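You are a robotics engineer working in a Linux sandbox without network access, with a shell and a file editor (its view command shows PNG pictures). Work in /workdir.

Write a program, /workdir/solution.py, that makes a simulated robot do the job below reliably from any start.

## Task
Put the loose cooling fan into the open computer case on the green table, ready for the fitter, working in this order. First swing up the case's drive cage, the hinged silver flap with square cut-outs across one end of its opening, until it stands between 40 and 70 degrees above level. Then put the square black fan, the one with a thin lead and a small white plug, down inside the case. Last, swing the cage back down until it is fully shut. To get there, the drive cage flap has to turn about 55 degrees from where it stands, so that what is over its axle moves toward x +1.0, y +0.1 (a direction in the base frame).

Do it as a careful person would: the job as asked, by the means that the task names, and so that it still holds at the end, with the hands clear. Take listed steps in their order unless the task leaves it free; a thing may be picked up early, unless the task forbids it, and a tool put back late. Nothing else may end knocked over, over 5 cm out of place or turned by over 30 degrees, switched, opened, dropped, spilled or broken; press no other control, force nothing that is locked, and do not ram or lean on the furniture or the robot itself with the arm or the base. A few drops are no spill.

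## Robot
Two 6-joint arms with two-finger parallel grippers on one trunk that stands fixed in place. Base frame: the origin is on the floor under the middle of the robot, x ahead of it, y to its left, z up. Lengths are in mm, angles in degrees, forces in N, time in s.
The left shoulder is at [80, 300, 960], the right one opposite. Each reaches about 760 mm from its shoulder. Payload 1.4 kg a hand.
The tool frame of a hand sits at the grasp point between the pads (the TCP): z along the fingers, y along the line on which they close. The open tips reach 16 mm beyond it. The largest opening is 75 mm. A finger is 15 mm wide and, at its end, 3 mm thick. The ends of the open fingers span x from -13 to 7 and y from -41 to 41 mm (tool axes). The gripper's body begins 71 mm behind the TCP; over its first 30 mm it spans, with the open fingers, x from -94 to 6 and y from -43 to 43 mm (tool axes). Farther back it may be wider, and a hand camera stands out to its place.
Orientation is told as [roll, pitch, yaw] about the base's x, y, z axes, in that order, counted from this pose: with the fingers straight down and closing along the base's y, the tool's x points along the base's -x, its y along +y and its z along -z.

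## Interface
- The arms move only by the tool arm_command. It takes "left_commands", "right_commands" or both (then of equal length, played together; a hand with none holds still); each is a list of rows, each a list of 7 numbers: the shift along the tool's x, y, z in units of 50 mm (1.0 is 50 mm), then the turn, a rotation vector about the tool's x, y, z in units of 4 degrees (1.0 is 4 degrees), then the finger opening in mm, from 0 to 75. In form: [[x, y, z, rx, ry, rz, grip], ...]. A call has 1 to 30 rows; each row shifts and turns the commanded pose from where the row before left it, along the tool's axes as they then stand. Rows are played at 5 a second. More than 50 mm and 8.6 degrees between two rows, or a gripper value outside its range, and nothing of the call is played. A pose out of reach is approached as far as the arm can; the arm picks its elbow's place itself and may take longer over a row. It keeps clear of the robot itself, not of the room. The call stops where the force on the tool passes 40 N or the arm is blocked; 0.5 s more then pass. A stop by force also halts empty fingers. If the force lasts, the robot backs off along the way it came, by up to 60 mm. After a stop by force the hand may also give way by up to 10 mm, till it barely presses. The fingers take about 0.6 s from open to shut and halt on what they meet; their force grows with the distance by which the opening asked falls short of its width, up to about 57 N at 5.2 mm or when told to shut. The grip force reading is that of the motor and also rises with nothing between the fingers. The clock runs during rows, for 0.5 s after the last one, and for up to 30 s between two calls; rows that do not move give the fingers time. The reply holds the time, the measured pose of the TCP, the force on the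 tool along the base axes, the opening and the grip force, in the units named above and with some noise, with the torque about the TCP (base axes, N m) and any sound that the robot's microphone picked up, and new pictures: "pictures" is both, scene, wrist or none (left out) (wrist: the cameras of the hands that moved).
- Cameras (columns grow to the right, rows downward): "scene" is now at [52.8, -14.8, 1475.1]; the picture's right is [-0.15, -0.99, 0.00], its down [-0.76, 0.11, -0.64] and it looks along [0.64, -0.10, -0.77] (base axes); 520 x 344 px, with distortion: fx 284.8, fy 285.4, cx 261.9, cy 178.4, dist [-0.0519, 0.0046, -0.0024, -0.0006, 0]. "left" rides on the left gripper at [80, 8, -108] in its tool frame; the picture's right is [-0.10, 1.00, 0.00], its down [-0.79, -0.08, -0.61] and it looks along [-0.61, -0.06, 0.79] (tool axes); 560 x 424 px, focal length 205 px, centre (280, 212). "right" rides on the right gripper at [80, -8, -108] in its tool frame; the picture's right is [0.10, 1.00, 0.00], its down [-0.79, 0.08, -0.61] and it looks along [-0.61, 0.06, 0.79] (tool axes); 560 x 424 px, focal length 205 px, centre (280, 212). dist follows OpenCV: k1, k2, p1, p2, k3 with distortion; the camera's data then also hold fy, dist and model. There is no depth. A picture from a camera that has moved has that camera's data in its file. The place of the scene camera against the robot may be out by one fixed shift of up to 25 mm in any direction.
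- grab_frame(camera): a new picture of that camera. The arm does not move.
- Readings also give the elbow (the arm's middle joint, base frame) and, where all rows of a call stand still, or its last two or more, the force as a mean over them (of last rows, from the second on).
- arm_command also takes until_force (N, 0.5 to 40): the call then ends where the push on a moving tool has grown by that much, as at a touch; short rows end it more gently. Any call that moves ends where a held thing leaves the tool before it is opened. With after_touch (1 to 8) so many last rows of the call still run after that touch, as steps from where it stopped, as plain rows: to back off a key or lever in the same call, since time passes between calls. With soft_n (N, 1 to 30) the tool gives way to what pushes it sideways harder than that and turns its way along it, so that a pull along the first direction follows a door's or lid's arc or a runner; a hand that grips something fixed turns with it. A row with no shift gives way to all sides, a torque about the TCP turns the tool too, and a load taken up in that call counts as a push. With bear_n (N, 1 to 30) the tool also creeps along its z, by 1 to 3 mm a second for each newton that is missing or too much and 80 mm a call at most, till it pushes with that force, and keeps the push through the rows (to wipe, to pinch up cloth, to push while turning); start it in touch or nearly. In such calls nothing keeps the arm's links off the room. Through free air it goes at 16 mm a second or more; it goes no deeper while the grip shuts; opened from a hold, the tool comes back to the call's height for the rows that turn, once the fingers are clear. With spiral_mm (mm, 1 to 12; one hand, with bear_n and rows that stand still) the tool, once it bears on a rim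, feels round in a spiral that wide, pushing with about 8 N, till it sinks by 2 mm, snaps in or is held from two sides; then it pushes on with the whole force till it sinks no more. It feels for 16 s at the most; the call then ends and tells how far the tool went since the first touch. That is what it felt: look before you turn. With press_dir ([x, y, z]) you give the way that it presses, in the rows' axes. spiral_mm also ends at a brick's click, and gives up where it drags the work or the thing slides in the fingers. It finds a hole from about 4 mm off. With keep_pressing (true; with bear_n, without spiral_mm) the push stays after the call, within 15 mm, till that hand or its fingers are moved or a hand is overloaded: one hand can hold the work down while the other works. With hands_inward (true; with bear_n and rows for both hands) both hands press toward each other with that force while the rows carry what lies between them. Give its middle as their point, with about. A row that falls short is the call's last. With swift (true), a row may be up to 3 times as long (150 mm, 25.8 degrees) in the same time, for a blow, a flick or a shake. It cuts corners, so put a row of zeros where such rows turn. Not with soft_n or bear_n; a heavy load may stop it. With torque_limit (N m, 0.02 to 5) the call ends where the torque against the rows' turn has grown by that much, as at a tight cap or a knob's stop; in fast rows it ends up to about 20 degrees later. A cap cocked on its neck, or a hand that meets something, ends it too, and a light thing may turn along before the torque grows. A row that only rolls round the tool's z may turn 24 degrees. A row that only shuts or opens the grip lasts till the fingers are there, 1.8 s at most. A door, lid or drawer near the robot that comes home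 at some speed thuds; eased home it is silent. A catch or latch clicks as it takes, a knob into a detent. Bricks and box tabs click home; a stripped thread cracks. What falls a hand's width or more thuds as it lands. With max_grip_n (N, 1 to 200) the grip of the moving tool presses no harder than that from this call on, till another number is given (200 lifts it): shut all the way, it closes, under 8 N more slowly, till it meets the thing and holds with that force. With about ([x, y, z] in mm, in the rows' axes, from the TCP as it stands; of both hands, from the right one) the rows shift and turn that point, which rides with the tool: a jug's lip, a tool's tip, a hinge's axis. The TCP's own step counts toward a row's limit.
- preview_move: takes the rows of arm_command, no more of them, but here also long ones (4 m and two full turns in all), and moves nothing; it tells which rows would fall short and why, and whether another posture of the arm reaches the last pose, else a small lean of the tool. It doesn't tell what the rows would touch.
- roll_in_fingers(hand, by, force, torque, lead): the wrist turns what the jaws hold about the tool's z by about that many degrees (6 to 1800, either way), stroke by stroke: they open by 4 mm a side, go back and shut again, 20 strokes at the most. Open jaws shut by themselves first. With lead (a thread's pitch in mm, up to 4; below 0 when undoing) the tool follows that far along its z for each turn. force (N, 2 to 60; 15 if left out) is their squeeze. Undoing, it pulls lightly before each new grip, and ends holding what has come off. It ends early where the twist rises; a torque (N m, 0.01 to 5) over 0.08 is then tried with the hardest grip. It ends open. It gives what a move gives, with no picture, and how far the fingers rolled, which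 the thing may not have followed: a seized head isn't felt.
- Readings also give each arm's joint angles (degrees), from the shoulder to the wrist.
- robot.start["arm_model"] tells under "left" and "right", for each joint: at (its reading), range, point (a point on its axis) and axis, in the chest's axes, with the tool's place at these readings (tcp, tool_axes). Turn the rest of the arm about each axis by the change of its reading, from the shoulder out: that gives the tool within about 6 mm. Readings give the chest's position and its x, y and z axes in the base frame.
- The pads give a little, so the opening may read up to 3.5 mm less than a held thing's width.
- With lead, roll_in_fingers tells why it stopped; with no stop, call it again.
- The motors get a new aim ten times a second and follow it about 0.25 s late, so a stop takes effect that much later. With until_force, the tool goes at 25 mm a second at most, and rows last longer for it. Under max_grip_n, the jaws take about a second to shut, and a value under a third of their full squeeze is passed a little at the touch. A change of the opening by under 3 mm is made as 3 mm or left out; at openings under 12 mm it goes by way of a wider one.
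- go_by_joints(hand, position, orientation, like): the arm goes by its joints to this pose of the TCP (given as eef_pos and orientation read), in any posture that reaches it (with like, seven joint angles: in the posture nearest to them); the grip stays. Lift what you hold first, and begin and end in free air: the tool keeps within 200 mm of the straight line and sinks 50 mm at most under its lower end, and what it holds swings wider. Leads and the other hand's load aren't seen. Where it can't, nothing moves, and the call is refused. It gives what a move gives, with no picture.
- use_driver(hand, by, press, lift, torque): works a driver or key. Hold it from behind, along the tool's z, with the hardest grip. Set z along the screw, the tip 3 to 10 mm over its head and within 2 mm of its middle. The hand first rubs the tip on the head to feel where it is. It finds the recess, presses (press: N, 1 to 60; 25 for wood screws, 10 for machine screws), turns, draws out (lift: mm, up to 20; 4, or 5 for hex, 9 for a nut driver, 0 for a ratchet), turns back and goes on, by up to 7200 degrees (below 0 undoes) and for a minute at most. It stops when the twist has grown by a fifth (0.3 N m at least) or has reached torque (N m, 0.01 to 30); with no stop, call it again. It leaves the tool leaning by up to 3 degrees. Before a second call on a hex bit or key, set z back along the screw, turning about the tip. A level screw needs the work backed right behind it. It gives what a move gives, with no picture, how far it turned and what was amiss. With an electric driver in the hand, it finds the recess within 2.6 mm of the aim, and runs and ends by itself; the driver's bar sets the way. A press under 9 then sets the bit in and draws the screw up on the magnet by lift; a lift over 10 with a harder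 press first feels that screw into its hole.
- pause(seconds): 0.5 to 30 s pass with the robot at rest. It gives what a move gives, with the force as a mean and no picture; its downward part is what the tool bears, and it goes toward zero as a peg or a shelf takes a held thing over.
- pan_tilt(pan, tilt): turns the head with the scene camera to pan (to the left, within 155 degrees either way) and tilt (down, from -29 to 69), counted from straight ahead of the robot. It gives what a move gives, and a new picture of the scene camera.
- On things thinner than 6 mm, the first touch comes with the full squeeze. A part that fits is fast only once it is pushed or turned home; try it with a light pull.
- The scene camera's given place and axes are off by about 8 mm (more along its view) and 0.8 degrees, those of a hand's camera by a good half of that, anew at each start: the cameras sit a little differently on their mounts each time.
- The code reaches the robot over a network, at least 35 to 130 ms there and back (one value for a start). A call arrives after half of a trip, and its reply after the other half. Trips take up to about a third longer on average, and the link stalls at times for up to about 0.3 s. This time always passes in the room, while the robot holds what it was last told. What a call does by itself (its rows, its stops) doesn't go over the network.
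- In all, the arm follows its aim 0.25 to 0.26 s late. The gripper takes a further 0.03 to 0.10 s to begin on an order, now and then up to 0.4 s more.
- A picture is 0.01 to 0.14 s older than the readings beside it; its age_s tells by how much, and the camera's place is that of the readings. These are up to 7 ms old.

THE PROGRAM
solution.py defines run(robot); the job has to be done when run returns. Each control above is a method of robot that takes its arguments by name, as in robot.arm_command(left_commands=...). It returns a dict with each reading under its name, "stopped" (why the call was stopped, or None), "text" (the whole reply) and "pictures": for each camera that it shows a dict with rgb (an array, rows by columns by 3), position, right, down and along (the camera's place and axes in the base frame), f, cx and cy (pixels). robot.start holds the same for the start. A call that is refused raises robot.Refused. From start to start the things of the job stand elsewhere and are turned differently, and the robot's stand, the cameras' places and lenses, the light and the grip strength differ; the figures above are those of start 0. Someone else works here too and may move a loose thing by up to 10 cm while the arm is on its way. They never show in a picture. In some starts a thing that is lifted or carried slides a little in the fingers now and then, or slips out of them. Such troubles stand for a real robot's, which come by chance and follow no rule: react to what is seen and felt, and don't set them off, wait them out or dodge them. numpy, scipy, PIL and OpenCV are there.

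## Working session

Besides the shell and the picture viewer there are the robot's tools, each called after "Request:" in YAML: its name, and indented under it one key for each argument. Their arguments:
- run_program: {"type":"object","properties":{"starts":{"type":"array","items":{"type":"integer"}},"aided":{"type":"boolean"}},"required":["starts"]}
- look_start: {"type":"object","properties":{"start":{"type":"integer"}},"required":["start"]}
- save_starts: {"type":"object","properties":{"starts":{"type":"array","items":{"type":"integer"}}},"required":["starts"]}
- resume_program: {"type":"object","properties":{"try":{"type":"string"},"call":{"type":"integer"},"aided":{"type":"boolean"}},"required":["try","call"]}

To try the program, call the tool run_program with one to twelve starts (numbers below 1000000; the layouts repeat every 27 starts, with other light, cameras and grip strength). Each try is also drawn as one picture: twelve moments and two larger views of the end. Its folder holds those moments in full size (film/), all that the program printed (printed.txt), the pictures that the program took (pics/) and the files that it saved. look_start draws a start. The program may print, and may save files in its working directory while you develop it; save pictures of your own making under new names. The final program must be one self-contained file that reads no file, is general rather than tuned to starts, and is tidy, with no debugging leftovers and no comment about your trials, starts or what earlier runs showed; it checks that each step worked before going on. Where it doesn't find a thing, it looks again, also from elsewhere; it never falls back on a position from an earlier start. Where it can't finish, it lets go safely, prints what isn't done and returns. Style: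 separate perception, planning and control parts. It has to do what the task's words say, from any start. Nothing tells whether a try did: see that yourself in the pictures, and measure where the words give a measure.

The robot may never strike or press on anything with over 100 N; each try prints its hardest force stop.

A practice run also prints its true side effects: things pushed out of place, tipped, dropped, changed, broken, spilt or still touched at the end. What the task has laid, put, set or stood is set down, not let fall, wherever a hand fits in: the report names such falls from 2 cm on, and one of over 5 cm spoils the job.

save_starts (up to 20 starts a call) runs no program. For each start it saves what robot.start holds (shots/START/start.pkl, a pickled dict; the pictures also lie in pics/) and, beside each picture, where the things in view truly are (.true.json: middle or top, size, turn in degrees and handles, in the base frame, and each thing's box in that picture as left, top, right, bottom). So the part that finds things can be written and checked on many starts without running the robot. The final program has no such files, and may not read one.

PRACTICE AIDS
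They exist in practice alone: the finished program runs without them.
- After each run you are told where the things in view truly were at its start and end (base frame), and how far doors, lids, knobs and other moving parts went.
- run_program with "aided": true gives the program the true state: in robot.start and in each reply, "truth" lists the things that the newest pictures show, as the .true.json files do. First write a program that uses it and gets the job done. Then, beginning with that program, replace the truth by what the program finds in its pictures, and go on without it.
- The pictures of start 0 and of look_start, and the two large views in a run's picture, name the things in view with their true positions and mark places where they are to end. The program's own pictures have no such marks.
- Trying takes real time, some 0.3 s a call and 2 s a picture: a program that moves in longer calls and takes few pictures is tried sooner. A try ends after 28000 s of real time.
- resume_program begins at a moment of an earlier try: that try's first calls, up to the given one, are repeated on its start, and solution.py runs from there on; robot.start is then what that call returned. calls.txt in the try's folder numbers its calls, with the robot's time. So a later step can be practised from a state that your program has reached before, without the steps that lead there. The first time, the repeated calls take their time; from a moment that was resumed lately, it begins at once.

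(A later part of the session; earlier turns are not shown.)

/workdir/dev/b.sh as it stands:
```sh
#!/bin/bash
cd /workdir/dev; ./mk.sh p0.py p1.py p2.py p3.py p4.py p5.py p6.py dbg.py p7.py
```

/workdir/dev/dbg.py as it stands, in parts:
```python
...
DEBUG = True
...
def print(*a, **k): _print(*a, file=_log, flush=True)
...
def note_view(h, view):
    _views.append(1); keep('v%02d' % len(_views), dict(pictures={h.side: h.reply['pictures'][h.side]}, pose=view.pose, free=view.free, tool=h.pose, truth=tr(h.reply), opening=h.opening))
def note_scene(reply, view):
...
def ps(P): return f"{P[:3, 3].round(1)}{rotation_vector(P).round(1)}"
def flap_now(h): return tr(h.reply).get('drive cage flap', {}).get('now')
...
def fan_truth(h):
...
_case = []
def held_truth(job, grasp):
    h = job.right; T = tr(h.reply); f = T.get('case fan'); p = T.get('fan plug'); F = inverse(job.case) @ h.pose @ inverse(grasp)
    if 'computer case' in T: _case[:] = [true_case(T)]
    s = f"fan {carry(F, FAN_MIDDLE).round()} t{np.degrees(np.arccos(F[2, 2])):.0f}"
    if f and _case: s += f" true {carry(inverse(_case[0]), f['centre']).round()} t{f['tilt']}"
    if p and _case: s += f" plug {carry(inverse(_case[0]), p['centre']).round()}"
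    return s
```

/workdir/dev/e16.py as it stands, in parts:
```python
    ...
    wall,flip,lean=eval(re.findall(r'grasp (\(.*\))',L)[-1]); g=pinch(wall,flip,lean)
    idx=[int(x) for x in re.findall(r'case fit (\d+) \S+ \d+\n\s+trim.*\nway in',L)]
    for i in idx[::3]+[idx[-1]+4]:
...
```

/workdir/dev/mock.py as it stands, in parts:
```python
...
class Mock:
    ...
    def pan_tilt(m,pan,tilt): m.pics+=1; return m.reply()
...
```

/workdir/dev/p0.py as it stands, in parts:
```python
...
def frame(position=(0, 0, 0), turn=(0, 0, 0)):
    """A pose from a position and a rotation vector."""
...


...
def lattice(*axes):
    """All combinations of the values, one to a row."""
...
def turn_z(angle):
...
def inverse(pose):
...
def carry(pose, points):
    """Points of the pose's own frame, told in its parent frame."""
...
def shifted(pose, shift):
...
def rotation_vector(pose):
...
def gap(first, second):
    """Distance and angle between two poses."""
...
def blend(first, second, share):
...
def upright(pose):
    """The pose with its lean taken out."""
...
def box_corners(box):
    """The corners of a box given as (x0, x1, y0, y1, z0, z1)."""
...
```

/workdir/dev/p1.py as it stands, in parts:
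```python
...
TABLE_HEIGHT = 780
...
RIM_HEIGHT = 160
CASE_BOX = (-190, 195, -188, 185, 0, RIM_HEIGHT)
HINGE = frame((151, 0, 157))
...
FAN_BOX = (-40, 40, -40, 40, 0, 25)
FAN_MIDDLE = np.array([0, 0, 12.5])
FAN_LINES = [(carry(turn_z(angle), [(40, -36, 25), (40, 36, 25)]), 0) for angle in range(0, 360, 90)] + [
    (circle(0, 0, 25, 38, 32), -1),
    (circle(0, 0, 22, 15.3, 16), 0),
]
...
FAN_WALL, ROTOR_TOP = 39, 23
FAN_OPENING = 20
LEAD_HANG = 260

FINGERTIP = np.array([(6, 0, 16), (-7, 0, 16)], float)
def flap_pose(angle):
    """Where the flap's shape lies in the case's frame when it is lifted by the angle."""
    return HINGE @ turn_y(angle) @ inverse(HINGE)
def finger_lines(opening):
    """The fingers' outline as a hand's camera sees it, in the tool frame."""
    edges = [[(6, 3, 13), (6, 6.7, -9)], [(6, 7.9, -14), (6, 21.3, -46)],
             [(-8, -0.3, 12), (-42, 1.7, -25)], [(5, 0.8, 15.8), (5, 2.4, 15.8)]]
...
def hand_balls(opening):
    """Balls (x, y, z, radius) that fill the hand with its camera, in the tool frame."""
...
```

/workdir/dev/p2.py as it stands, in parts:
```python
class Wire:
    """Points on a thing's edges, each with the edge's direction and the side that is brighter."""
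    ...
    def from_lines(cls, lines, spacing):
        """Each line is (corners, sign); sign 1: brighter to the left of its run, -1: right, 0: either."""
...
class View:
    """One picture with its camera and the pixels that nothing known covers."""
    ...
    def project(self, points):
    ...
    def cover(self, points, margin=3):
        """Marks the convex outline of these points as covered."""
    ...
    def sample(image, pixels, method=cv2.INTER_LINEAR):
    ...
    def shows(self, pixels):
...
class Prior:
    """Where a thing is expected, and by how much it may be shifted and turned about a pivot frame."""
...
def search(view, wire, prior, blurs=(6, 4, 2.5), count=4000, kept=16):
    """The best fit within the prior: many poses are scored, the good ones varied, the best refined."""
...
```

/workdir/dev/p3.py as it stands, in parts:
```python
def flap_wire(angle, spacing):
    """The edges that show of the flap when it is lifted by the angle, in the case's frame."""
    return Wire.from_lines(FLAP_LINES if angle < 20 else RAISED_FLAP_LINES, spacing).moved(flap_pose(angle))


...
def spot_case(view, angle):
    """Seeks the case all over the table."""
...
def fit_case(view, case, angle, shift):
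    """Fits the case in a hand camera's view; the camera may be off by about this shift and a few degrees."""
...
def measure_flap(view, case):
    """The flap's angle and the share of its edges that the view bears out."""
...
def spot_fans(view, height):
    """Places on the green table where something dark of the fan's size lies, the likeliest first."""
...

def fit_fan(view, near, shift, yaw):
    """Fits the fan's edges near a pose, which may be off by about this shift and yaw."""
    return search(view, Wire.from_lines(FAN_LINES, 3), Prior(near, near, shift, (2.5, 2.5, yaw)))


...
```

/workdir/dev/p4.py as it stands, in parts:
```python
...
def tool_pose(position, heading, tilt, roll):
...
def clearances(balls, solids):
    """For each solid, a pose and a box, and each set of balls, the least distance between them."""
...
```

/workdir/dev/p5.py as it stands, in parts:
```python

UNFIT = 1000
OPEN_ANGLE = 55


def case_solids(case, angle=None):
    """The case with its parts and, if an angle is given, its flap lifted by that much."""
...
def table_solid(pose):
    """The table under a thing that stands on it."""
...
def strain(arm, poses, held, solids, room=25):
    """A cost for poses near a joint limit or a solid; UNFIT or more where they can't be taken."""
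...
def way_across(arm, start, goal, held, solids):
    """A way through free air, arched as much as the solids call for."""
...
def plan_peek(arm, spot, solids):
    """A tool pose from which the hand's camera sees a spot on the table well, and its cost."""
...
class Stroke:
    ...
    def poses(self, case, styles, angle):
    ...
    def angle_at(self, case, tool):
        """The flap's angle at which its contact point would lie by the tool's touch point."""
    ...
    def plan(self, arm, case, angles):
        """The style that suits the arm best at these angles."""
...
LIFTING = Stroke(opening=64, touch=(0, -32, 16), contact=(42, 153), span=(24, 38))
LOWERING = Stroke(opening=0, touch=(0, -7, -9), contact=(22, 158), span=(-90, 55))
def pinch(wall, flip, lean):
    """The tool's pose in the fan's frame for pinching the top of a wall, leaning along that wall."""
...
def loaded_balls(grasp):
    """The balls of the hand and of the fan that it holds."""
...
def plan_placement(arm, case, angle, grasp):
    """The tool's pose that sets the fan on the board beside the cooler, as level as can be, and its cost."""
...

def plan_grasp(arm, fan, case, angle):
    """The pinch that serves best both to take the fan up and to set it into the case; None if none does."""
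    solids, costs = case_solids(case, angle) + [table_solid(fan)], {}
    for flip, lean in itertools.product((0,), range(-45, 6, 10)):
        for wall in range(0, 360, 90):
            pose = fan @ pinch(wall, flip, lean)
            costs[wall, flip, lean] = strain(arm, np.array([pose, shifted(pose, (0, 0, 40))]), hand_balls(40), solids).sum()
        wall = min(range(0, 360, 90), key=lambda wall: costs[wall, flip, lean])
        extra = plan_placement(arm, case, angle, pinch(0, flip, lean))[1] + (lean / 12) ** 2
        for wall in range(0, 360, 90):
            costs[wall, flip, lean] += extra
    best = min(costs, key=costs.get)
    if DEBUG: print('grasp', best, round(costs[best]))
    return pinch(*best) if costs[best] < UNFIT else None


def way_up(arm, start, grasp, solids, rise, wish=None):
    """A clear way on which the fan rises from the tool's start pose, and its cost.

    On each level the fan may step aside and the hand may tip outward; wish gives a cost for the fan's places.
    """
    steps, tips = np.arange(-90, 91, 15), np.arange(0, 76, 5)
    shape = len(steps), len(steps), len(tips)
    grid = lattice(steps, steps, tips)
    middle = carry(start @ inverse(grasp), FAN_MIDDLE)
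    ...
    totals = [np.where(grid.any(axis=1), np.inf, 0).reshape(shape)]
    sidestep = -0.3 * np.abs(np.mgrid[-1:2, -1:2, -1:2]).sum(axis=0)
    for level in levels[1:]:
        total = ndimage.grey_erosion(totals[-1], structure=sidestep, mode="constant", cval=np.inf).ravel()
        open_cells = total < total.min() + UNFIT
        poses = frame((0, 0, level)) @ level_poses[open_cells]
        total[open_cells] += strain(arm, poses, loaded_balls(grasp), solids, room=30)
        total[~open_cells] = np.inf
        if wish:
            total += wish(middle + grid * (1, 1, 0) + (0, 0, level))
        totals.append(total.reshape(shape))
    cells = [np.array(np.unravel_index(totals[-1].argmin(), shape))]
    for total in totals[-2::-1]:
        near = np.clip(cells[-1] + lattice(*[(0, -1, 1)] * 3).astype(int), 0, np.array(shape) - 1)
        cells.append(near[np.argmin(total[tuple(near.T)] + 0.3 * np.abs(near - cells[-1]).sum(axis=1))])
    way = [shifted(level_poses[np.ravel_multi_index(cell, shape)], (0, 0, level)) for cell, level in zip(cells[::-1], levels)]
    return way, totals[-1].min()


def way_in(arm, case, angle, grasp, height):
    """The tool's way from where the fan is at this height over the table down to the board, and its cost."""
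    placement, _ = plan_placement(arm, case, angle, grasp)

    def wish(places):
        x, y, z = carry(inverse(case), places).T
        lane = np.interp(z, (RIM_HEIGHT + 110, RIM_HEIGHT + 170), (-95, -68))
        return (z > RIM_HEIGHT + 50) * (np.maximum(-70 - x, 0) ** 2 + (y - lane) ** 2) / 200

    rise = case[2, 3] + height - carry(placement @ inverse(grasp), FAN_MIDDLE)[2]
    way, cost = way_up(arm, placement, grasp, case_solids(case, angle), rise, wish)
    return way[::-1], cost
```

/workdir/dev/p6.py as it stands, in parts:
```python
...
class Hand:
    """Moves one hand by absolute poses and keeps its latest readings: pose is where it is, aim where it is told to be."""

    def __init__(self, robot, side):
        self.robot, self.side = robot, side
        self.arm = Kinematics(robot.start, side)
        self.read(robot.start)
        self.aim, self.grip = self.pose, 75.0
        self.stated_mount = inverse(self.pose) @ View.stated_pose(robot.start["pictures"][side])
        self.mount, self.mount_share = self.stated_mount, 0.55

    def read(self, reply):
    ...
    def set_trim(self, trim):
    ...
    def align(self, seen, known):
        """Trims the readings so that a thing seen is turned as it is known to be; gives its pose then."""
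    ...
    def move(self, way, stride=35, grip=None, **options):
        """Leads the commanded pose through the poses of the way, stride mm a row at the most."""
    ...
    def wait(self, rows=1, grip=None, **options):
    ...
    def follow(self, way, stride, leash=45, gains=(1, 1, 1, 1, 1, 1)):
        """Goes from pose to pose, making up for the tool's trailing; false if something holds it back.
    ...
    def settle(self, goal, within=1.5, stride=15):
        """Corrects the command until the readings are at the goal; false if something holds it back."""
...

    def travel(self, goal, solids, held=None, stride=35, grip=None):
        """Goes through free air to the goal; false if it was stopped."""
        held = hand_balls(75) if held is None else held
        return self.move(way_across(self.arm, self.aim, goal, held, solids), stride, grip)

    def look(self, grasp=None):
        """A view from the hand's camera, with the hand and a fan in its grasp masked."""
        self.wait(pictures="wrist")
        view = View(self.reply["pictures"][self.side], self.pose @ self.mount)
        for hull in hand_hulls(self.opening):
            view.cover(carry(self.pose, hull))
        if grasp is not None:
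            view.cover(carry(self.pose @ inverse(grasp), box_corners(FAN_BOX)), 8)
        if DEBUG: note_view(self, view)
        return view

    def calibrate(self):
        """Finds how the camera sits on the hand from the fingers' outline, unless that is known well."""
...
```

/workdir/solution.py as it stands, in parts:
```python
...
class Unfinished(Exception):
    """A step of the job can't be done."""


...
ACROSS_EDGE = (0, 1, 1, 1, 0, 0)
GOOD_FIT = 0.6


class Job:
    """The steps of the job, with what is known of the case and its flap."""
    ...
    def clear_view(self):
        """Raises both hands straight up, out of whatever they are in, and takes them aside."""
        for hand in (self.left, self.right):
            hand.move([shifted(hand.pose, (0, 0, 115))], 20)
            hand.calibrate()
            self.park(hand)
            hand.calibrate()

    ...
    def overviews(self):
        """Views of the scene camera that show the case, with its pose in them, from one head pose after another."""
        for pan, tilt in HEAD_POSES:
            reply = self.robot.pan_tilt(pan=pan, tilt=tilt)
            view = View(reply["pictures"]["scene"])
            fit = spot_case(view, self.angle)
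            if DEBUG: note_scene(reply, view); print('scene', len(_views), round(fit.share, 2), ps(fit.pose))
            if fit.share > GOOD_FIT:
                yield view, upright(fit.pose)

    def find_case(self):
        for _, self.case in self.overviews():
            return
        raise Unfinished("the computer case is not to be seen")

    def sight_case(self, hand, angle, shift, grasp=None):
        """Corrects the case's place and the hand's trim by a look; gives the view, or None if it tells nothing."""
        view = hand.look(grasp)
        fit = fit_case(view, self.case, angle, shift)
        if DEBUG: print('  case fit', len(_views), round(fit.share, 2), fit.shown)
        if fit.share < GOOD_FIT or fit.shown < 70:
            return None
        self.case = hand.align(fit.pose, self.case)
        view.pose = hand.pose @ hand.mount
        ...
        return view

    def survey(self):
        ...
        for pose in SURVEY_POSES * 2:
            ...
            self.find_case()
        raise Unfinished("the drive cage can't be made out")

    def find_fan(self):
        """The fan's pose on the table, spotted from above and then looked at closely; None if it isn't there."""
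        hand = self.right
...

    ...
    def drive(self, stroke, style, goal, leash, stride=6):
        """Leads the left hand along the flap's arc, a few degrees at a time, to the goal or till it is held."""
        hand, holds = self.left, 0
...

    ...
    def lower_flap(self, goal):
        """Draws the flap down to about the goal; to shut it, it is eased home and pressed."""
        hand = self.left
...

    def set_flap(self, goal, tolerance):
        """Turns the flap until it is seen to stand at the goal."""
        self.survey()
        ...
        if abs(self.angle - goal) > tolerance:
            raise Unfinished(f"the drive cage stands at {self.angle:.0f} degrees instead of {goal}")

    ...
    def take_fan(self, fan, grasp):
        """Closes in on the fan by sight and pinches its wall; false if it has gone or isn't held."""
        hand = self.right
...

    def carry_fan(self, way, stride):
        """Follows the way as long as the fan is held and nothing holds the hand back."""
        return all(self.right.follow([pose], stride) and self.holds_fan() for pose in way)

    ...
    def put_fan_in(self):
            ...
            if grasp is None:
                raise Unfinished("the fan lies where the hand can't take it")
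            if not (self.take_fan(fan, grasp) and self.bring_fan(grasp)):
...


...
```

View /workdir/dev/a.png

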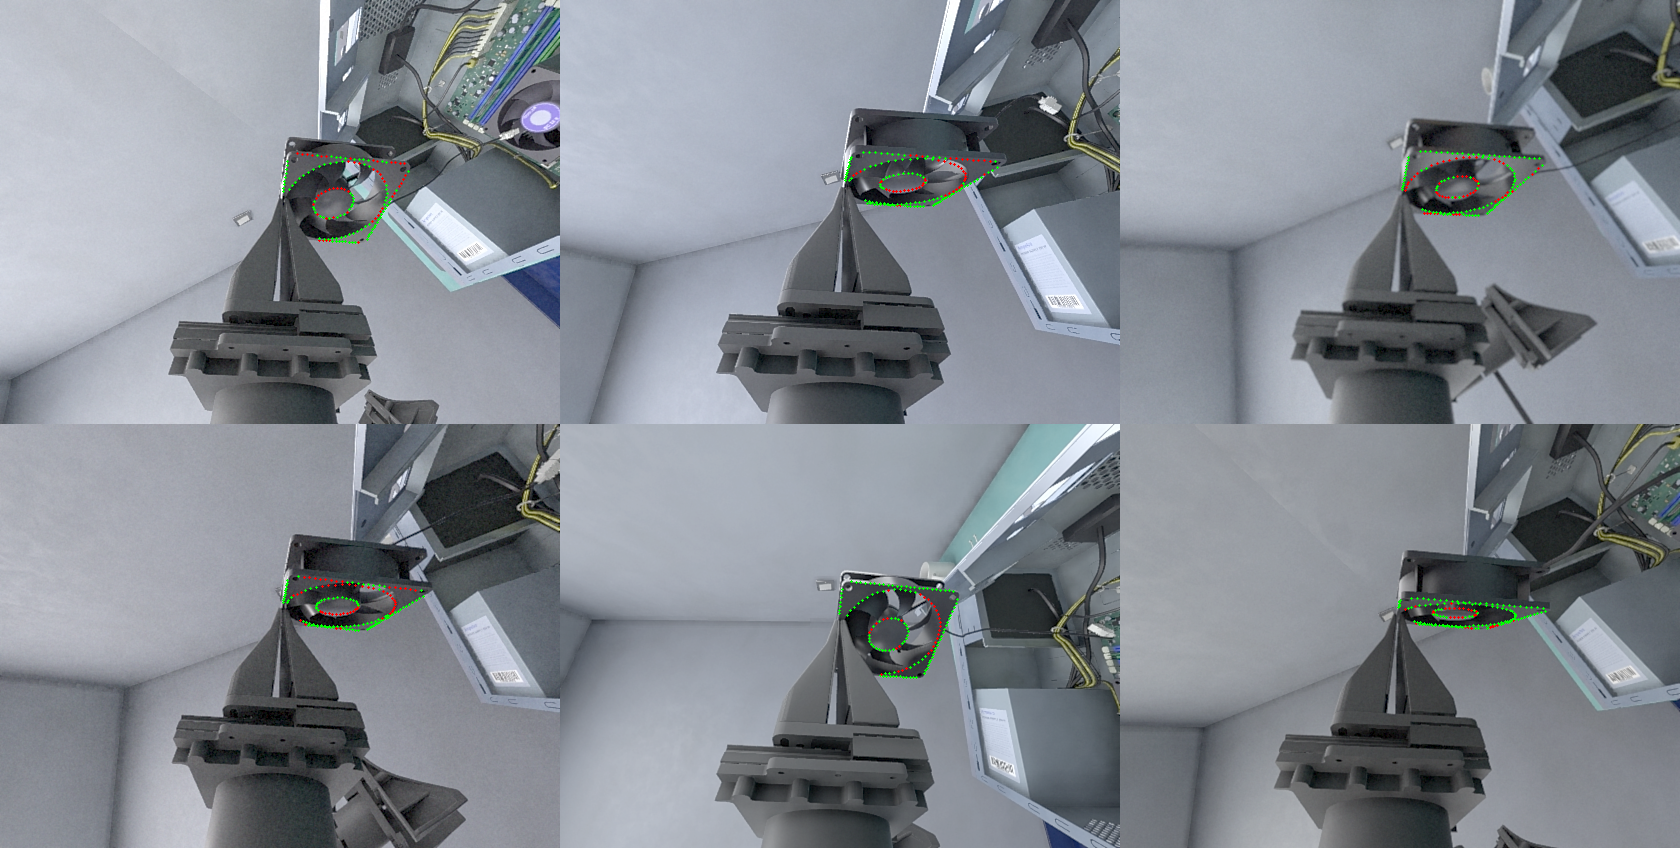

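```bash
cd /workdir/dev; mkdir -p old; cp p?.py old/; python3 - <<'E'
def sub(f,a,b):
    s=open(f).read(); assert s.count(a)==1,(f,a,s.count(a)); open(f,'w').write(s.replace(a,b))
sub('p1.py',"FAN_OPENING = 20\nLEAD_HANG = 260\n","FAN_OPENING = 20\nLEAD_HANG = 260  # from the fan's middle to its hanging plug\n")
sub('p1.py',"inverse(HINGE)\ndef finger_lines","inverse(HINGE)\n\n\ndef finger_lines")
sub('p3.py','''def fit_fan(view, near, shift, yaw):
    """Fits the fan's edges near a pose, which may be off by about this shift and yaw."""
    return search(view, Wire.from_lines(FAN_LINES, 3), Prior(near, near, shift, (2.5, 2.5, yaw)))
''','''def fit_fan(view, near, shift, turn):
    """Fits the fan's edges near a pose, which may be off by about this shift and these turns."""
    return search(view, Wire.from_lines(FAN_LINES, 3), Prior(near, near, shift, turn))


def confirm_fan(view, spot):
    """The fan's pose on the table if the close view shows it, at the spot or elsewhere; else None."""
    for near in spot_fans(view, TABLE_HEIGHT) + [spot]:
        fits = [fit_fan(view, near @ turn_z(yaw), 12, (2.5, 2.5, 15)) for yaw in (-30, 0, 30)]
        fit = max(fits, key=lambda fit: fit.merit)
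        if DEBUG: print('  fan fit', len(_views), round(fit.share, 2), fit.shown, ps(fit.pose))
        if fit.share > GOOD_FIT and fit.shown > 100:
            return fit.pose
    return None


def floor_picture(view, case):
    """The log colours of the case's floor, 2 mm to a cell as if seen from above; NaN where it doesn't show."""
    points = lattice(range(-160, 140, 2), range(-170, 70, 2), [35]).reshape(150, 120, 3)
    pixels = view.project(carry(case, points))
    colours = cv2.GaussianBlur(view.sample(view.rgb.astype(np.float32), pixels), (0, 0), 1.2)
    return np.where(view.shows(pixels)[..., None], np.log(colours + 0.25 * colours.mean()), np.nan)


def fan_has_come(before, after):
    """Whether a solid patch of nearly the fan's size differs between two pictures of the case's floor."""
    change = after - before
    changed = np.linalg.norm(change - np.nanmedian(change, axis=(0, 1)), axis=2) > 0.3
    if DEBUG: print('change', ndimage.uniform_filter(changed.astype(float), 30, mode="constant").max().round(2))
    return ndimage.uniform_filter(changed.astype(float), 30, mode="constant").max() > 0.6
''')
sub('p3.py','def flap_wire(angle, spacing):','GOOD_FIT = 0.6\n\n\ndef flap_wire(angle, spacing):')
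s=open('p5.py').read()
i=s.index('def plan_grasp'); j=s.index('def way_up')
s=s[:i]+'''def plan_grasp(arm, fan, case, angle):
    """The pinch that serves best both to take the fan up and to set it into the case; None if none does."""
    solids, costs = case_solids(case, angle) + [table_solid(fan)], {}
    for flip, lean in itertools.product((0, 180), range(-55, 6, 10)):
        placing = plan_placement(arm, case, angle, pinch(0, flip, lean))[1] + (lean / 12) ** 2 + flip / 4
        for wall in range(0, 360, 90):
            pose = fan @ pinch(wall, flip, lean)
            taking = strain(arm, np.array([pose, shifted(pose, (0, 0, 40))]), hand_balls(40), solids).sum()
            costs[wall, flip, lean] = taking + placing
    best = min(costs, key=costs.get)
    if DEBUG: print('grasp', best, round(costs[best]))
    return pinch(*best) if costs[best] < UNFIT else None


'''+s[j:]
s=s.replace("def way_up(arm, start, grasp, solids, rise, wish=None):","def way_up(arm, start, grasp, solids, rise, wish):")
s=s.replace("""        if wish:
            total += wish(middle + grid * (1, 1, 0) + (0, 0, level))
""","""        total += wish(middle + grid * (1, 1, 0) + (0, 0, level))
""")
s=s.replace("""    way = [shifted(level_poses[np.ravel_multi_index(cell, shape)], (0, 0, level)) for cell, level in zip(cells[::-1], levels)]
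    return way, totals[-1].min()
""","""    poses = level_poses[np.ravel_multi_index(np.transpose(cells[::-1]), shape)]
    return [shifted(pose, (0, 0, level)) for pose, level in zip(poses, levels)], totals[-1].min()
""")
i=s.index('def way_in')
s=s[:i]+'''def fan_middle(case, tool, grasp):
    """The middle of the held fan in the case's frame."""
    return carry(inverse(case) @ tool @ inverse(grasp), FAN_MIDDLE)


def way_off_table(arm, case, angle, tool, grasp):
    """The tool's way up beside the case, away from the table's edge and from the flap, and its cost."""

    def wish(places):
        x, _, z = carry(inverse(case), places).T
        return (z > 100) * (x + 70) ** 2 / 800

    solids = case_solids(case, angle) + [table_solid(tool @ inverse(grasp))]
    return way_up(arm, tool, grasp, solids, CARRY_HEIGHT - fan_middle(case, tool, grasp)[2], wish)


def way_in(arm, case, angle, grasp, height):
    """The tool's way from where the fan is at this height over the table down to the board, and its cost.

    The fan keeps well within the rim till the plug has sunk below it, then moves beside the cooler.
    """
    placement, _ = plan_placement(arm, case, angle, grasp)

    def wish(places):
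        x, y, z = carry(inverse(case), places).T
        lane = np.interp(z, (RIM_HEIGHT + 100, RIM_HEIGHT + 160), (-95, -65))
        return (z > RIM_HEIGHT + 50) * (np.maximum(np.abs(x + 55) - 20, 0) ** 2 + (y - lane) ** 2) / 200

    rise = height - fan_middle(case, placement, grasp)[2]
    way, cost = way_up(arm, placement, grasp, case_solids(case, angle), rise, wish)
    return way[::-1], cost


def halved(way):
    """The way with a pose added halfway between any two."""
    return [blend(first, second, share) for first, second in zip(way, way[1:]) for share in (0.5, 1)]


'''
s=s.replace("UNFIT = 1000\nOPEN_ANGLE = 55\n","UNFIT = 1000\nOPEN_ANGLE = 55\nCARRY_HEIGHT = RIM_HEIGHT + LEAD_HANG\n")
open('p5.py','w').write(s)

sub('p6.py','''    """Moves one hand by absolute poses and keeps its latest readings: pose is where it is, aim where it is told to be."""
''','''    """Moves one hand by absolute poses and keeps its latest readings.

    pose is where the tool is, aim where it is told to be, and grasp its pose in the frame of a fan that it holds.
    """
''')
sub('p6.py',"self.aim, self.grip = self.pose, 75.0","self.aim, self.grip, self.grasp = self.pose, 75.0, None")
sub('p6.py','''    def travel(self, goal, solids, held=None, stride=35, grip=None):
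        """Goes through free air to the goal; false if it was stopped."""
        held = hand_balls(75) if held is None else held
        return self.move(way_across(self.arm, self.aim, goal, held, solids), stride, grip)

    def look(self, grasp=None):
        """A view from the hand's camera, with the hand and a fan in its grasp masked."""
''','''    def travel(self, goal, solids, grip=None):
        """Takes the empty hand through free air to the goal; false if it was stopped."""
        return self.move(way_across(self.arm, self.aim, goal, hand_balls(75), solids), grip=grip)

    def draw_back(self, back, up):
        """Stops pressing, then goes back along the fingers and upward."""
        self.move([self.pose, shifted(self.pose @ frame((0, 0, -back)), (0, 0, up))], 15)

    def look(self):
        """A view from the hand's camera with the hand masked; a held fan is measured, then masked too."""
''')
sub('p6.py','''        if grasp is not None:
            view.cover(carry(self.pose @ inverse(grasp), box_corners(FAN_BOX)), 8)
''','''        if self.grasp is not None:
            fit = fit_fan(view, self.pose @ inverse(self.grasp), 4, 5)
            if DEBUG: print('  held fit', round(fit.share, 2), ps(self.grasp @ inverse(self.pose) @ fit.pose))
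            if fit.share > GOOD_FIT:
                self.grasp = inverse(fit.pose) @ self.pose
            view.cover(carry(self.pose @ inverse(self.grasp), box_corners(FAN_BOX)), 8)
''')
sub('dbg.py','''def held_truth(job, grasp):
    h = job.right;''','''def held_truth(job):
    h = job.right; grasp = h.grasp;''')
E
cat > p7.py <<'E'
class Unfinished(Exception):
    """A step of the job can't be done."""


PARKED = {"left": tool_pose((280, 470, 1050), 30, 20, 0), "right": tool_pose((350, -450, 1000), -25, 10, 0)}
SURVEY_POSES = [tool_pose((-110, -10, 270), -10, 45, 90), tool_pose((-120, 10, 300), -15, 50, 90)]
HEAD_POSES = [(0, 50), (-20, 47), (20, 47)]
ACROSS_EDGE = (0, 1, 1, 1, 0, 0)


class Job:
    """The steps of the job: the left hand works the flap, the right one moves the fan."""

    def __init__(self, robot):
        self.robot = robot
        self.left, self.right = Hand(robot, "left"), Hand(robot, "right")
        self.case, self.angle, self.floor = None, 0, None
        self.trail = []

    @property
    def solids(self):
        case = [] if self.case is None else case_solids(self.case, self.angle)
        return case + [table_solid(frame((0, 0, TABLE_HEIGHT)))]

    def park(self, hand):
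        hand.set_trim(np.eye(4))
        hand.travel(PARKED[hand.side], self.solids, grip=75)

    def clear_view(self):
        """Raises both hands straight up, out of whatever they are in, and takes them aside."""
        for hand in (self.left, self.right):
            hand.move([shifted(hand.pose, (0, 0, 115))], 20)
            hand.calibrate()
            self.park(hand)
            hand.calibrate()

    # Finding things

    def overviews(self):
        """Views of the scene camera that show the case, with its pose in them, from one head pose after another."""
        for pan, tilt in HEAD_POSES:
            reply = self.robot.pan_tilt(pan=pan, tilt=tilt)
            view = View(reply["pictures"]["scene"])
            fit = spot_case(view, self.angle)
            if DEBUG: note_scene(reply, view); print('scene', len(_views), round(fit.share, 2), ps(fit.pose))
            if fit.share > GOOD_FIT:
                yield view, upright(fit.pose)

    def find_case(self):
        for _, self.case in self.overviews():
            return
        raise Unfinished("the computer case is not to be seen")

    def sight_case(self, hand, angle, shift):
        """Corrects the case's place and the hand's trim by a look; gives the view, or None if it tells nothing."""
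        view = hand.look()
        fit = fit_case(view, self.case, angle, shift)
        if DEBUG: print('  case fit', len(_views), round(fit.share, 2), fit.shown)
        if fit.share < GOOD_FIT or fit.shown < 70:
            return None
        self.case = hand.align(fit.pose, self.case)
        view.pose = hand.pose @ hand.mount
        if DEBUG: print('     trim', rotation_vector(hand.arm.trim).round(1), ps(self.case))
        return view

    def survey(self):
        """Takes the case's place, the flap's angle and a picture of the case's floor with the left hand's camera."""
        for pose in SURVEY_POSES * 2:
            self.left.set_trim(np.eye(4))
            self.left.travel(self.case @ pose, self.solids, grip=0)
            view = self.sight_case(self.left, None, 18)
            if view:
                angle, share = measure_flap(view, self.case)
                if DEBUG: print('flap', angle, round(share, 2), 'true', flap_now(self.left))
                if share > 0.55:
                    self.angle, self.floor = angle, floor_picture(view, self.case)
                    return
            self.park(self.left)
            self.find_case()
        raise Unfinished("the drive cage can't be made out")

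    def find_fan(self):
        """The fan's pose on the table, spotted from above and then looked at closely; None if it isn't there."""
        hand = self.right
        for overview, case in self.overviews():
            overview.cover(carry(case, box_corners(CASE_BOX)), 1)
            for spot in spot_fans(overview, case[2, 3]):
                pose, cost = plan_peek(hand.arm, spot, self.solids)
                if cost < UNFIT and hand.travel(pose, self.solids):
                    view = hand.look()
                    view.cover(carry(self.case, box_corners(CASE_BOX)), 1)
                    fan = confirm_fan(view, spot)
                    if DEBUG: print('  ', fan_truth(hand))
                    if fan is not None:
                        return fan
            self.park(hand)
        return None

    # Working the flap

    def drive(self, stroke, style, goal, leash, stride):
        """Leads the left hand along the flap's arc, a few degrees at a time, to the goal or till it is held."""
        hand, holds = self.left, 0
        sense = np.sign(goal - stroke.angle_at(self.case, hand.pose))
        for _ in range(45):
            angle = stroke.angle_at(self.case, hand.pose)
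            if DEBUG: print('   drive', round(angle, 1), ps(inverse(hand.pose) @ hand.aim))
            if sense * (goal - angle) < 2 or holds > 2:
                return
            ahead = stroke.poses(self.case, style, angle + np.clip(goal - angle, -5, 5))
            if not hand.follow(ahead, stride, leash, ACROSS_EDGE):
                holds += 1 if hand.reply["stopped"] else 3

    def lift_flap(self):
        """Slips a finger under the flap's edge and swings it up."""
        hand, entry = self.left, self.angle - 17
        style = LIFTING.plan(hand.arm, self.case, (entry, self.angle, 30, OPEN_ANGLE + 5))

        def before_edge(distance):
            return LIFTING.poses(self.case, style, entry)[0] @ frame((0, 0, -distance))

        hand.travel(before_edge(60), self.solids, grip=LIFTING.opening)
        if not self.sight_case(hand, self.angle, 6):
            return
        if hand.follow([before_edge(d) for d in (45, 45, 32, 22, 12, 0)], 8, 35, ACROSS_EDGE):
            self.drive(LIFTING, style, OPEN_ANGLE, leash=75, stride=6)
            self.angle = max(self.angle, LIFTING.angle_at(self.case, hand.pose))
        hand.draw_back(60, 0)

    def lower_flap(self, goal):
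        """Draws the flap down to about the goal; to shut it, it is eased home and pressed."""
        hand = self.left
        style = LOWERING.plan(hand.arm, self.case, np.linspace(goal, self.angle + 8, 4))
        over = shifted(LOWERING.poses(self.case, style, self.angle)[0], (0, 0, 30))
        hand.travel(over @ frame((0, 0, -65)), self.solids, grip=LOWERING.opening)
        if hand.follow([over @ frame((0, 0, -d)) for d in (55, 25, 0)], 12, 45, ACROSS_EDGE):
            if self.angle > 15:
                self.drive(LOWERING, style, max(goal + 6, 15), leash=75, stride=6)
            if goal == 0:
                self.drive(LOWERING, style, -20, leash=32, stride=0.5)
        hand.draw_back(25, 40)

    def set_flap(self, goal, tolerance):
        """Turns the flap until it is seen to stand at the goal."""
        self.survey()
        for _ in range(5):
            if abs(self.angle - goal) > tolerance:
                if self.angle < goal:
                    self.lift_flap()
                else:
                    self.lower_flap(goal)
                self.survey()
        self.park(self.left)
        if abs(self.angle - goal) > tolerance:
            raise Unfinished(f"the drive cage stands at {self.angle:.0f} degrees instead of {goal}")

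    # Moving the fan

    def holds_fan(self):
        return self.right.grasp is not None and self.right.opening > 0.5

    def take_fan(self, fan, grasp):
        """Closes in on the fan by sight and pinches its wall; false if it has gone or isn't held."""
        hand = self.right
        hand.travel(shifted(fan @ grasp, (0, 0, 50)), self.solids, grip=40)
        for height, shift in ((40, 8), (20, 4)):
            hand.settle(shifted(fan @ grasp, (0, 0, height)))
            fit = fit_fan(hand.look(), fan, shift, 2.5)
            if DEBUG: print('  fan fit', len(_views), round(fit.share, 2), fit.shown, ps(fit.pose), fan_truth(hand))
            if fit.share < 0.55:
                return False
            fan = fit.pose
        hand.wait(3, grip=FAN_OPENING)
        hand.settle(shifted(fan @ grasp, (0, 0, 6)))
        hand.move([shifted(hand.aim, (0, 0, -18))], 3)
        hand.wait(5, grip=0)
        if DEBUG: print('pinched', hand.opening, ps(inverse(fan @ grasp) @ hand.pose))
        hand.grasp, self.trail = grasp, [hand.pose]
        return self.holds_fan()

    def carry_fan(self, way, stride, leash=45):
        """Follows the way as long as the fan is held and nothing holds the hand back."""
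        for pose in way:
            free = self.right.follow([pose], stride, leash)
            if DEBUG: note_carry(self, pose, free)
            if not (free and self.holds_fan()):
                return False
            self.trail.append(pose)
        return True

    def bring_fan(self):
        """Lifts the fan till its lead hangs clear of the rim and takes it over the case; false if it fails."""
        hand = self.right
        up, cost = way_off_table(hand.arm, self.case, self.angle, hand.pose, hand.grasp)
        if DEBUG: print('way up', round(cost))
        if cost >= 3 * UNFIT:
            return False
        hand.move([shifted(hand.aim, (0, 0, 25))], 8)
        if not (self.holds_fan() and self.carry_fan(up[2:-1:2] + up[-1:], 10)):
            return False
        down, cost = way_in(hand.arm, self.case, self.angle, hand.grasp, CARRY_HEIGHT)
        if DEBUG: print('way in', round(cost))
        across = way_across(hand.arm, hand.pose, down[0], loaded_balls(hand.grasp), self.solids)
        return cost < 3 * UNFIT and self.carry_fan(across[2:-1:3] + across[-1:], 12) and hand.wait(10)

    def lower_fan(self):
        """Lowers the fan, by sight while it is over the rim, till it touches down; false if it doesn't get there."""
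        hand, sighted, way = self.right, False, []
        for height in range(CARRY_HEIGHT, RIM_HEIGHT + 60, -60):
            if not self.carry_fan(way[1:4], 8):
                return False
            sighted = bool(self.sight_case(hand, self.angle, 12)) or sighted
            way, cost = way_in(hand.arm, self.case, self.angle, hand.grasp, height)
            if DEBUG: print('way in', height, round(cost), held_truth(self), 'to', fan_middle(self.case, way[-1], hand.grasp).round())
            if cost >= 3 * UNFIT:
                return False
        if sighted:
            self.carry_fan(way[:1] + halved(way + [shifted(way[-1], (0, 0, -20))]), 5, leash=40)
        if DEBUG: hand.look(); print('down', held_truth(self))
        return fan_middle(self.case, hand.pose, hand.grasp)[2] < 105

    def let_go(self, arrived):
        """Sets a held fan down, back on the table unless it has arrived, and takes the hand away."""
        hand = self.right
        while self.trail and self.holds_fan() and not arrived:
            hand.follow([self.trail.pop()], 10)
        hand.move([hand.pose], 5)
        hand.wait(5, grip=FAN_OPENING)
        hand.grasp = None
        while self.trail and clearances((hand.pose[None, None, :3, 3], 0), [(self.case, CASE_BOX)]) < 30:
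            if self.trail[-1][2, 3] > hand.pose[2, 3]:
                hand.follow(self.trail[-1:], 10)
            self.trail.pop()
        self.trail = []
        hand.draw_back(40, 30)
        if DEBUG: hand.look(); print('out', fan_truth(hand))
        self.park(hand)

    # The steps

    def open_cage(self):
        self.clear_view()
        self.find_case()
        self.set_flap(OPEN_ANGLE, tolerance=10)

    def put_fan_in(self):
        """Fetches the fan, again if it is lost, until it is seen to lie in the case."""
        empty = self.floor
        for _ in range(6):
            fan = self.find_fan()
            if fan is not None:
                grasp = plan_grasp(self.right.arm, upright(fan), self.case, self.angle)
                if grasp is None:
                    raise Unfinished("the fan lies where the hand can't take it")
                self.let_go(arrived=self.take_fan(fan, grasp) and self.bring_fan() and self.lower_fan())
            self.set_flap(OPEN_ANGLE, tolerance=12)
            if fan_has_come(empty, self.floor):
                return
            if fan is None:
                raise Unfinished("the fan is to be seen neither on the table nor in the case")
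        raise Unfinished("the fan did not get into the case")

    def shut_cage(self):
        self.set_flap(0, tolerance=1)

    def give_up(self):
        """Sets down what is held and takes both hands out of the way."""
        self.left.aim, self.right.aim = self.left.pose, self.right.pose
        self.let_go(arrived=False)
        self.left.draw_back(40, 30)
        self.park(self.left)


def run(robot):
    job = Job(robot)
    steps = [("swing the drive cage up", job.open_cage),
             ("put the fan into the case", job.put_fan_in),
             ("shut the drive cage", job.shut_cage)]
    for number, (_, step) in enumerate(steps):
        try:
            step()
        except (Unfinished, robot.Refused) as problem:
            print(f"Not done: {'; '.join(name for name, _ in steps[number:])}. Reason: {problem}.")
            job.give_up()
            return
E
cat >> dbg.py <<'E'
def note_carry(job, pose, free):
    h = job.right; m = fan_middle(job.case, h.pose, h.grasp)
    print('   carry', h.reply['clock'], m.round(), 'err', (h.pose - pose)[:3, 3].round(), 'lag', round(gap(h.pose, h.aim)[0]), 'w', h.opening, '' if free else 'HELD')
E
cat > mockpatch.py <<'E'
g['fit_case']=lambda view,case,angle,shift: g['Fit'](case,100,110)
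T=m.T; C=g['frame']((*T['computer case']['centre'][:2],780),(0,0,T['computer case']['yaw']+90)); F=g['frame']((*T['case fan']['centre'][:2],780),(0,0,T['case fan']['yaw']))
g['spot_case']=lambda view,angle: g['Fit'](C,100,110)
g['spot_fans']=lambda view,h: [F]
g['fit_fan']=lambda view,near,s,y: g['Fit'](F if np.ndim(y) else near,140,150)
seq=[0,55,55,55,0,0,0]
g['measure_flap']=lambda view,case: (seq.pop(0),0.9)
_f=g['fan_has_come']; g['fan_has_come']=lambda a,b: (_f(a,b),True)[1]
E
./b.sh; python3 mock.py 2 18; cut -c1-110 /tmp/mock/log.txt | grep -v "drive\|trim\|fit" | tail -62
```

```text
2 calls 147 pics 20 clock 223 worst slack 2.3 cpu 9
18 calls 142 pics 19 clock 212 worst slack 1.6 cpu 9
flap 0 0.9 true -0.0
flap 55 0.9 true -0.0
scene 5 0.91 [685. 132. 780.][0. 0. 0.]
   true [676.0, -173.0, 792.0] y-58.0 t0 plug [570.0, -254.0, 783.0]
grasp (90, 0, -45) 39
pinched 1.4 [8.5 0.  8.5][-0.  0. -0.]
way up 5
   carry 60.50000000000022 [ -39. -305.   40.] err [-0.  0.  0.] lag 0 w 1.4 
   carry 62.000000000000234 [ -54. -305.   80.] err [-0. -0.  0.] lag 0 w 1.4 
   carry 63.50000000000025 [ -69. -305.  120.] err [-0.  0. -0.] lag 0 w 1.4 
   carry 64.80000000000025 [ -69. -305.  160.] err [-0.  0. -0.] lag 0 w 1.4 
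   carry 66.10000000000026 [ -69. -305.  200.] err [ 0.  0. -0.] lag 0 w 1.4 
   carry 67.40000000000028 [ -69. -305.  240.] err [0. 0. 0.] lag 0 w 1.4 
   carry 68.70000000000029 [ -69. -305.  280.] err [0. 0. 0.] lag 0 w 1.4 
   carry 70.0000000000003 [ -69. -305.  320.] err [ 0. -0.  0.] lag 0 w 1.4 
   carry 71.30000000000031 [ -69. -305.  360.] err [ 0. -0.  0.] lag 0 w 1.4 
   carry 72.60000000000032 [ -69. -305.  400.] err [0. 0. 0.] lag 0 w 1.4 
   carry 73.50000000000033 [ -69. -305.  420.] err [ 0.  0. -0.] lag 0 w 1.4 
way in 47
   carry 75.80000000000035 [ -43. -217.  411.] err [-0. -0. -0.] lag 0 w 1.4 
   carry 78.10000000000038 [ -48. -122.  414.] err [-0. -0.  0.] lag 0 w 1.4 
   carry 80.0000000000004 [-71. -59. 420.] err [-0.  0.  0.] lag 0 w 1.4 
way in 420 47 fan [-71. -59. 420.] t73 true [  -9. -305.   12.] t0 plug [-115. -386.    3.] to [ -71. -119.   
   carry 84.30000000000044 [-71. -59. 400.] err [-0. -0.  0.] lag 0 w 1.4 
   carry 85.40000000000045 [-71. -59. 381.] err [ 0. -0.  0.] lag 0 w 1.4 
   carry 86.50000000000045 [-71. -59. 361.] err [0. 0. 0.] lag 0 w 1.4 
way in 360 46 fan [-71. -59. 361.] t73 true [  -9. -305.   12.] t0 plug [-115. -386.    3.] to [ -71. -119.   
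   carry 88.50000000000047 [-71. -59. 340.] err [-0.  0. -0.] lag 0 w 1.4 
   carry 89.60000000000048 [-71. -59. 321.] err [ 0. -0.  0.] lag 0 w 1.4 
   carry 90.90000000000049 [-71. -74. 301.] err [-0. -0. -0.] lag 0 w 1.4 
way in 300 44 fan [-71. -74. 301.] t65 true [  -9. -305.   12.] t0 plug [-115. -386.    3.] to [ -71. -119.   
   carry 92.9000000000005 [-71. -89. 281.] err [-0.  0. -0.] lag 0 w 1.4 
   carry 94.00000000000051 [-71. -89. 261.] err [-0.  0.  0.] lag 0 w 1.4 
   carry 95.10000000000052 [-71. -89. 242.] err [ 0. -0.  0.] lag 0 w 1.4 
way in 240 44 fan [-71. -89. 242.] t58 true [  -9. -305.   12.] t0 plug [-115. -386.    3.] to [ -71. -119.   
   carry 97.30000000000054 [-71. -89. 240.] err [ 0.  0. -0.] lag 0 w 1.4 
   carry 98.20000000000054 [-71. -89. 230.] err [ 0. -0.  0.] lag 0 w 1.4 
   carry 99.10000000000055 [-71. -89. 221.] err [ 0. -0.  0.] lag 0 w 1.4 
   carry 100.00000000000055 [-71. -89. 211.] err [-0.  0. -0.] lag 0 w 1.4 
   carry 100.90000000000056 [-71. -89. 202.] err [ 0. -0.  0.] lag 0 w 1.4 
   carry 101.80000000000057 [-71. -89. 192.] err [ 0. -0.  0.] lag 0 w 1.4 
   carry 102.70000000000057 [-71. -89. 182.] err [-0.  0. -0.] lag 0 w 1.4 
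   carry 103.60000000000058 [-71. -89. 173.] err [ 0. -0.  0.] lag 0 w 1.4 
   carry 104.50000000000058 [-71. -89. 163.] err [-0.  0. -0.] lag 0 w 1.4 
   carry 105.60000000000059 [-71. -89. 154.] err [0. 0. 0.] lag 0 w 1.4 
   carry 106.7000000000006 [-71. -89. 144.] err [ 0. -0.  0.] lag 0 w 1.4 
   carry 107.80000000000061 [-78. -97. 134.] err [0. 0. 0.] lag 0 w 1.4 
   carry 108.90000000000062 [ -86. -104.  125.] err [-0.  0. -0.] lag 0 w 1.4 
   carry 110.00000000000063 [ -86. -112.  115.] err [-0. -0.  0.] lag 0 w 1.4 
   carry 111.10000000000063 [ -86. -119.  106.] err [0. 0. 0.] lag 0 w 1.4 
   carry 112.20000000000064 [ -78. -119.   96.] err [0. 0. 0.] lag 0 w 1.4 
   carry 113.30000000000065 [ -71. -119.   87.] err [0. 0. 0.] lag 0 w 1.4 
   carry 114.20000000000066 [ -71. -119.   77.] err [-0.  0. -0.] lag 0 w 1.4 
   carry 115.10000000000066 [ -71. -119.   67.] err [-0. -0. -0.] lag 0 w 1.4 
   carry 116.00000000000067 [ -71. -119.   57.] err [ 0. -0.  0.] lag 0 w 1.4 
   carry 116.90000000000067 [ -71. -119.   47.] err [0. 0. 0.] lag 0 w 1.4 
down fan [ -71. -119.   47.] t42 true [  -9. -305.   12.] t0 plug [-115. -386.    3.]
out true [676.0, -173.0, 792.0] y-58.0 t0 plug [570.0, -254.0, 783.0]
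flap 55 0.9 true -0.0
change 0.0
flap 55 0.9 true -0.0
flap 0 0.9 true -0.0
```

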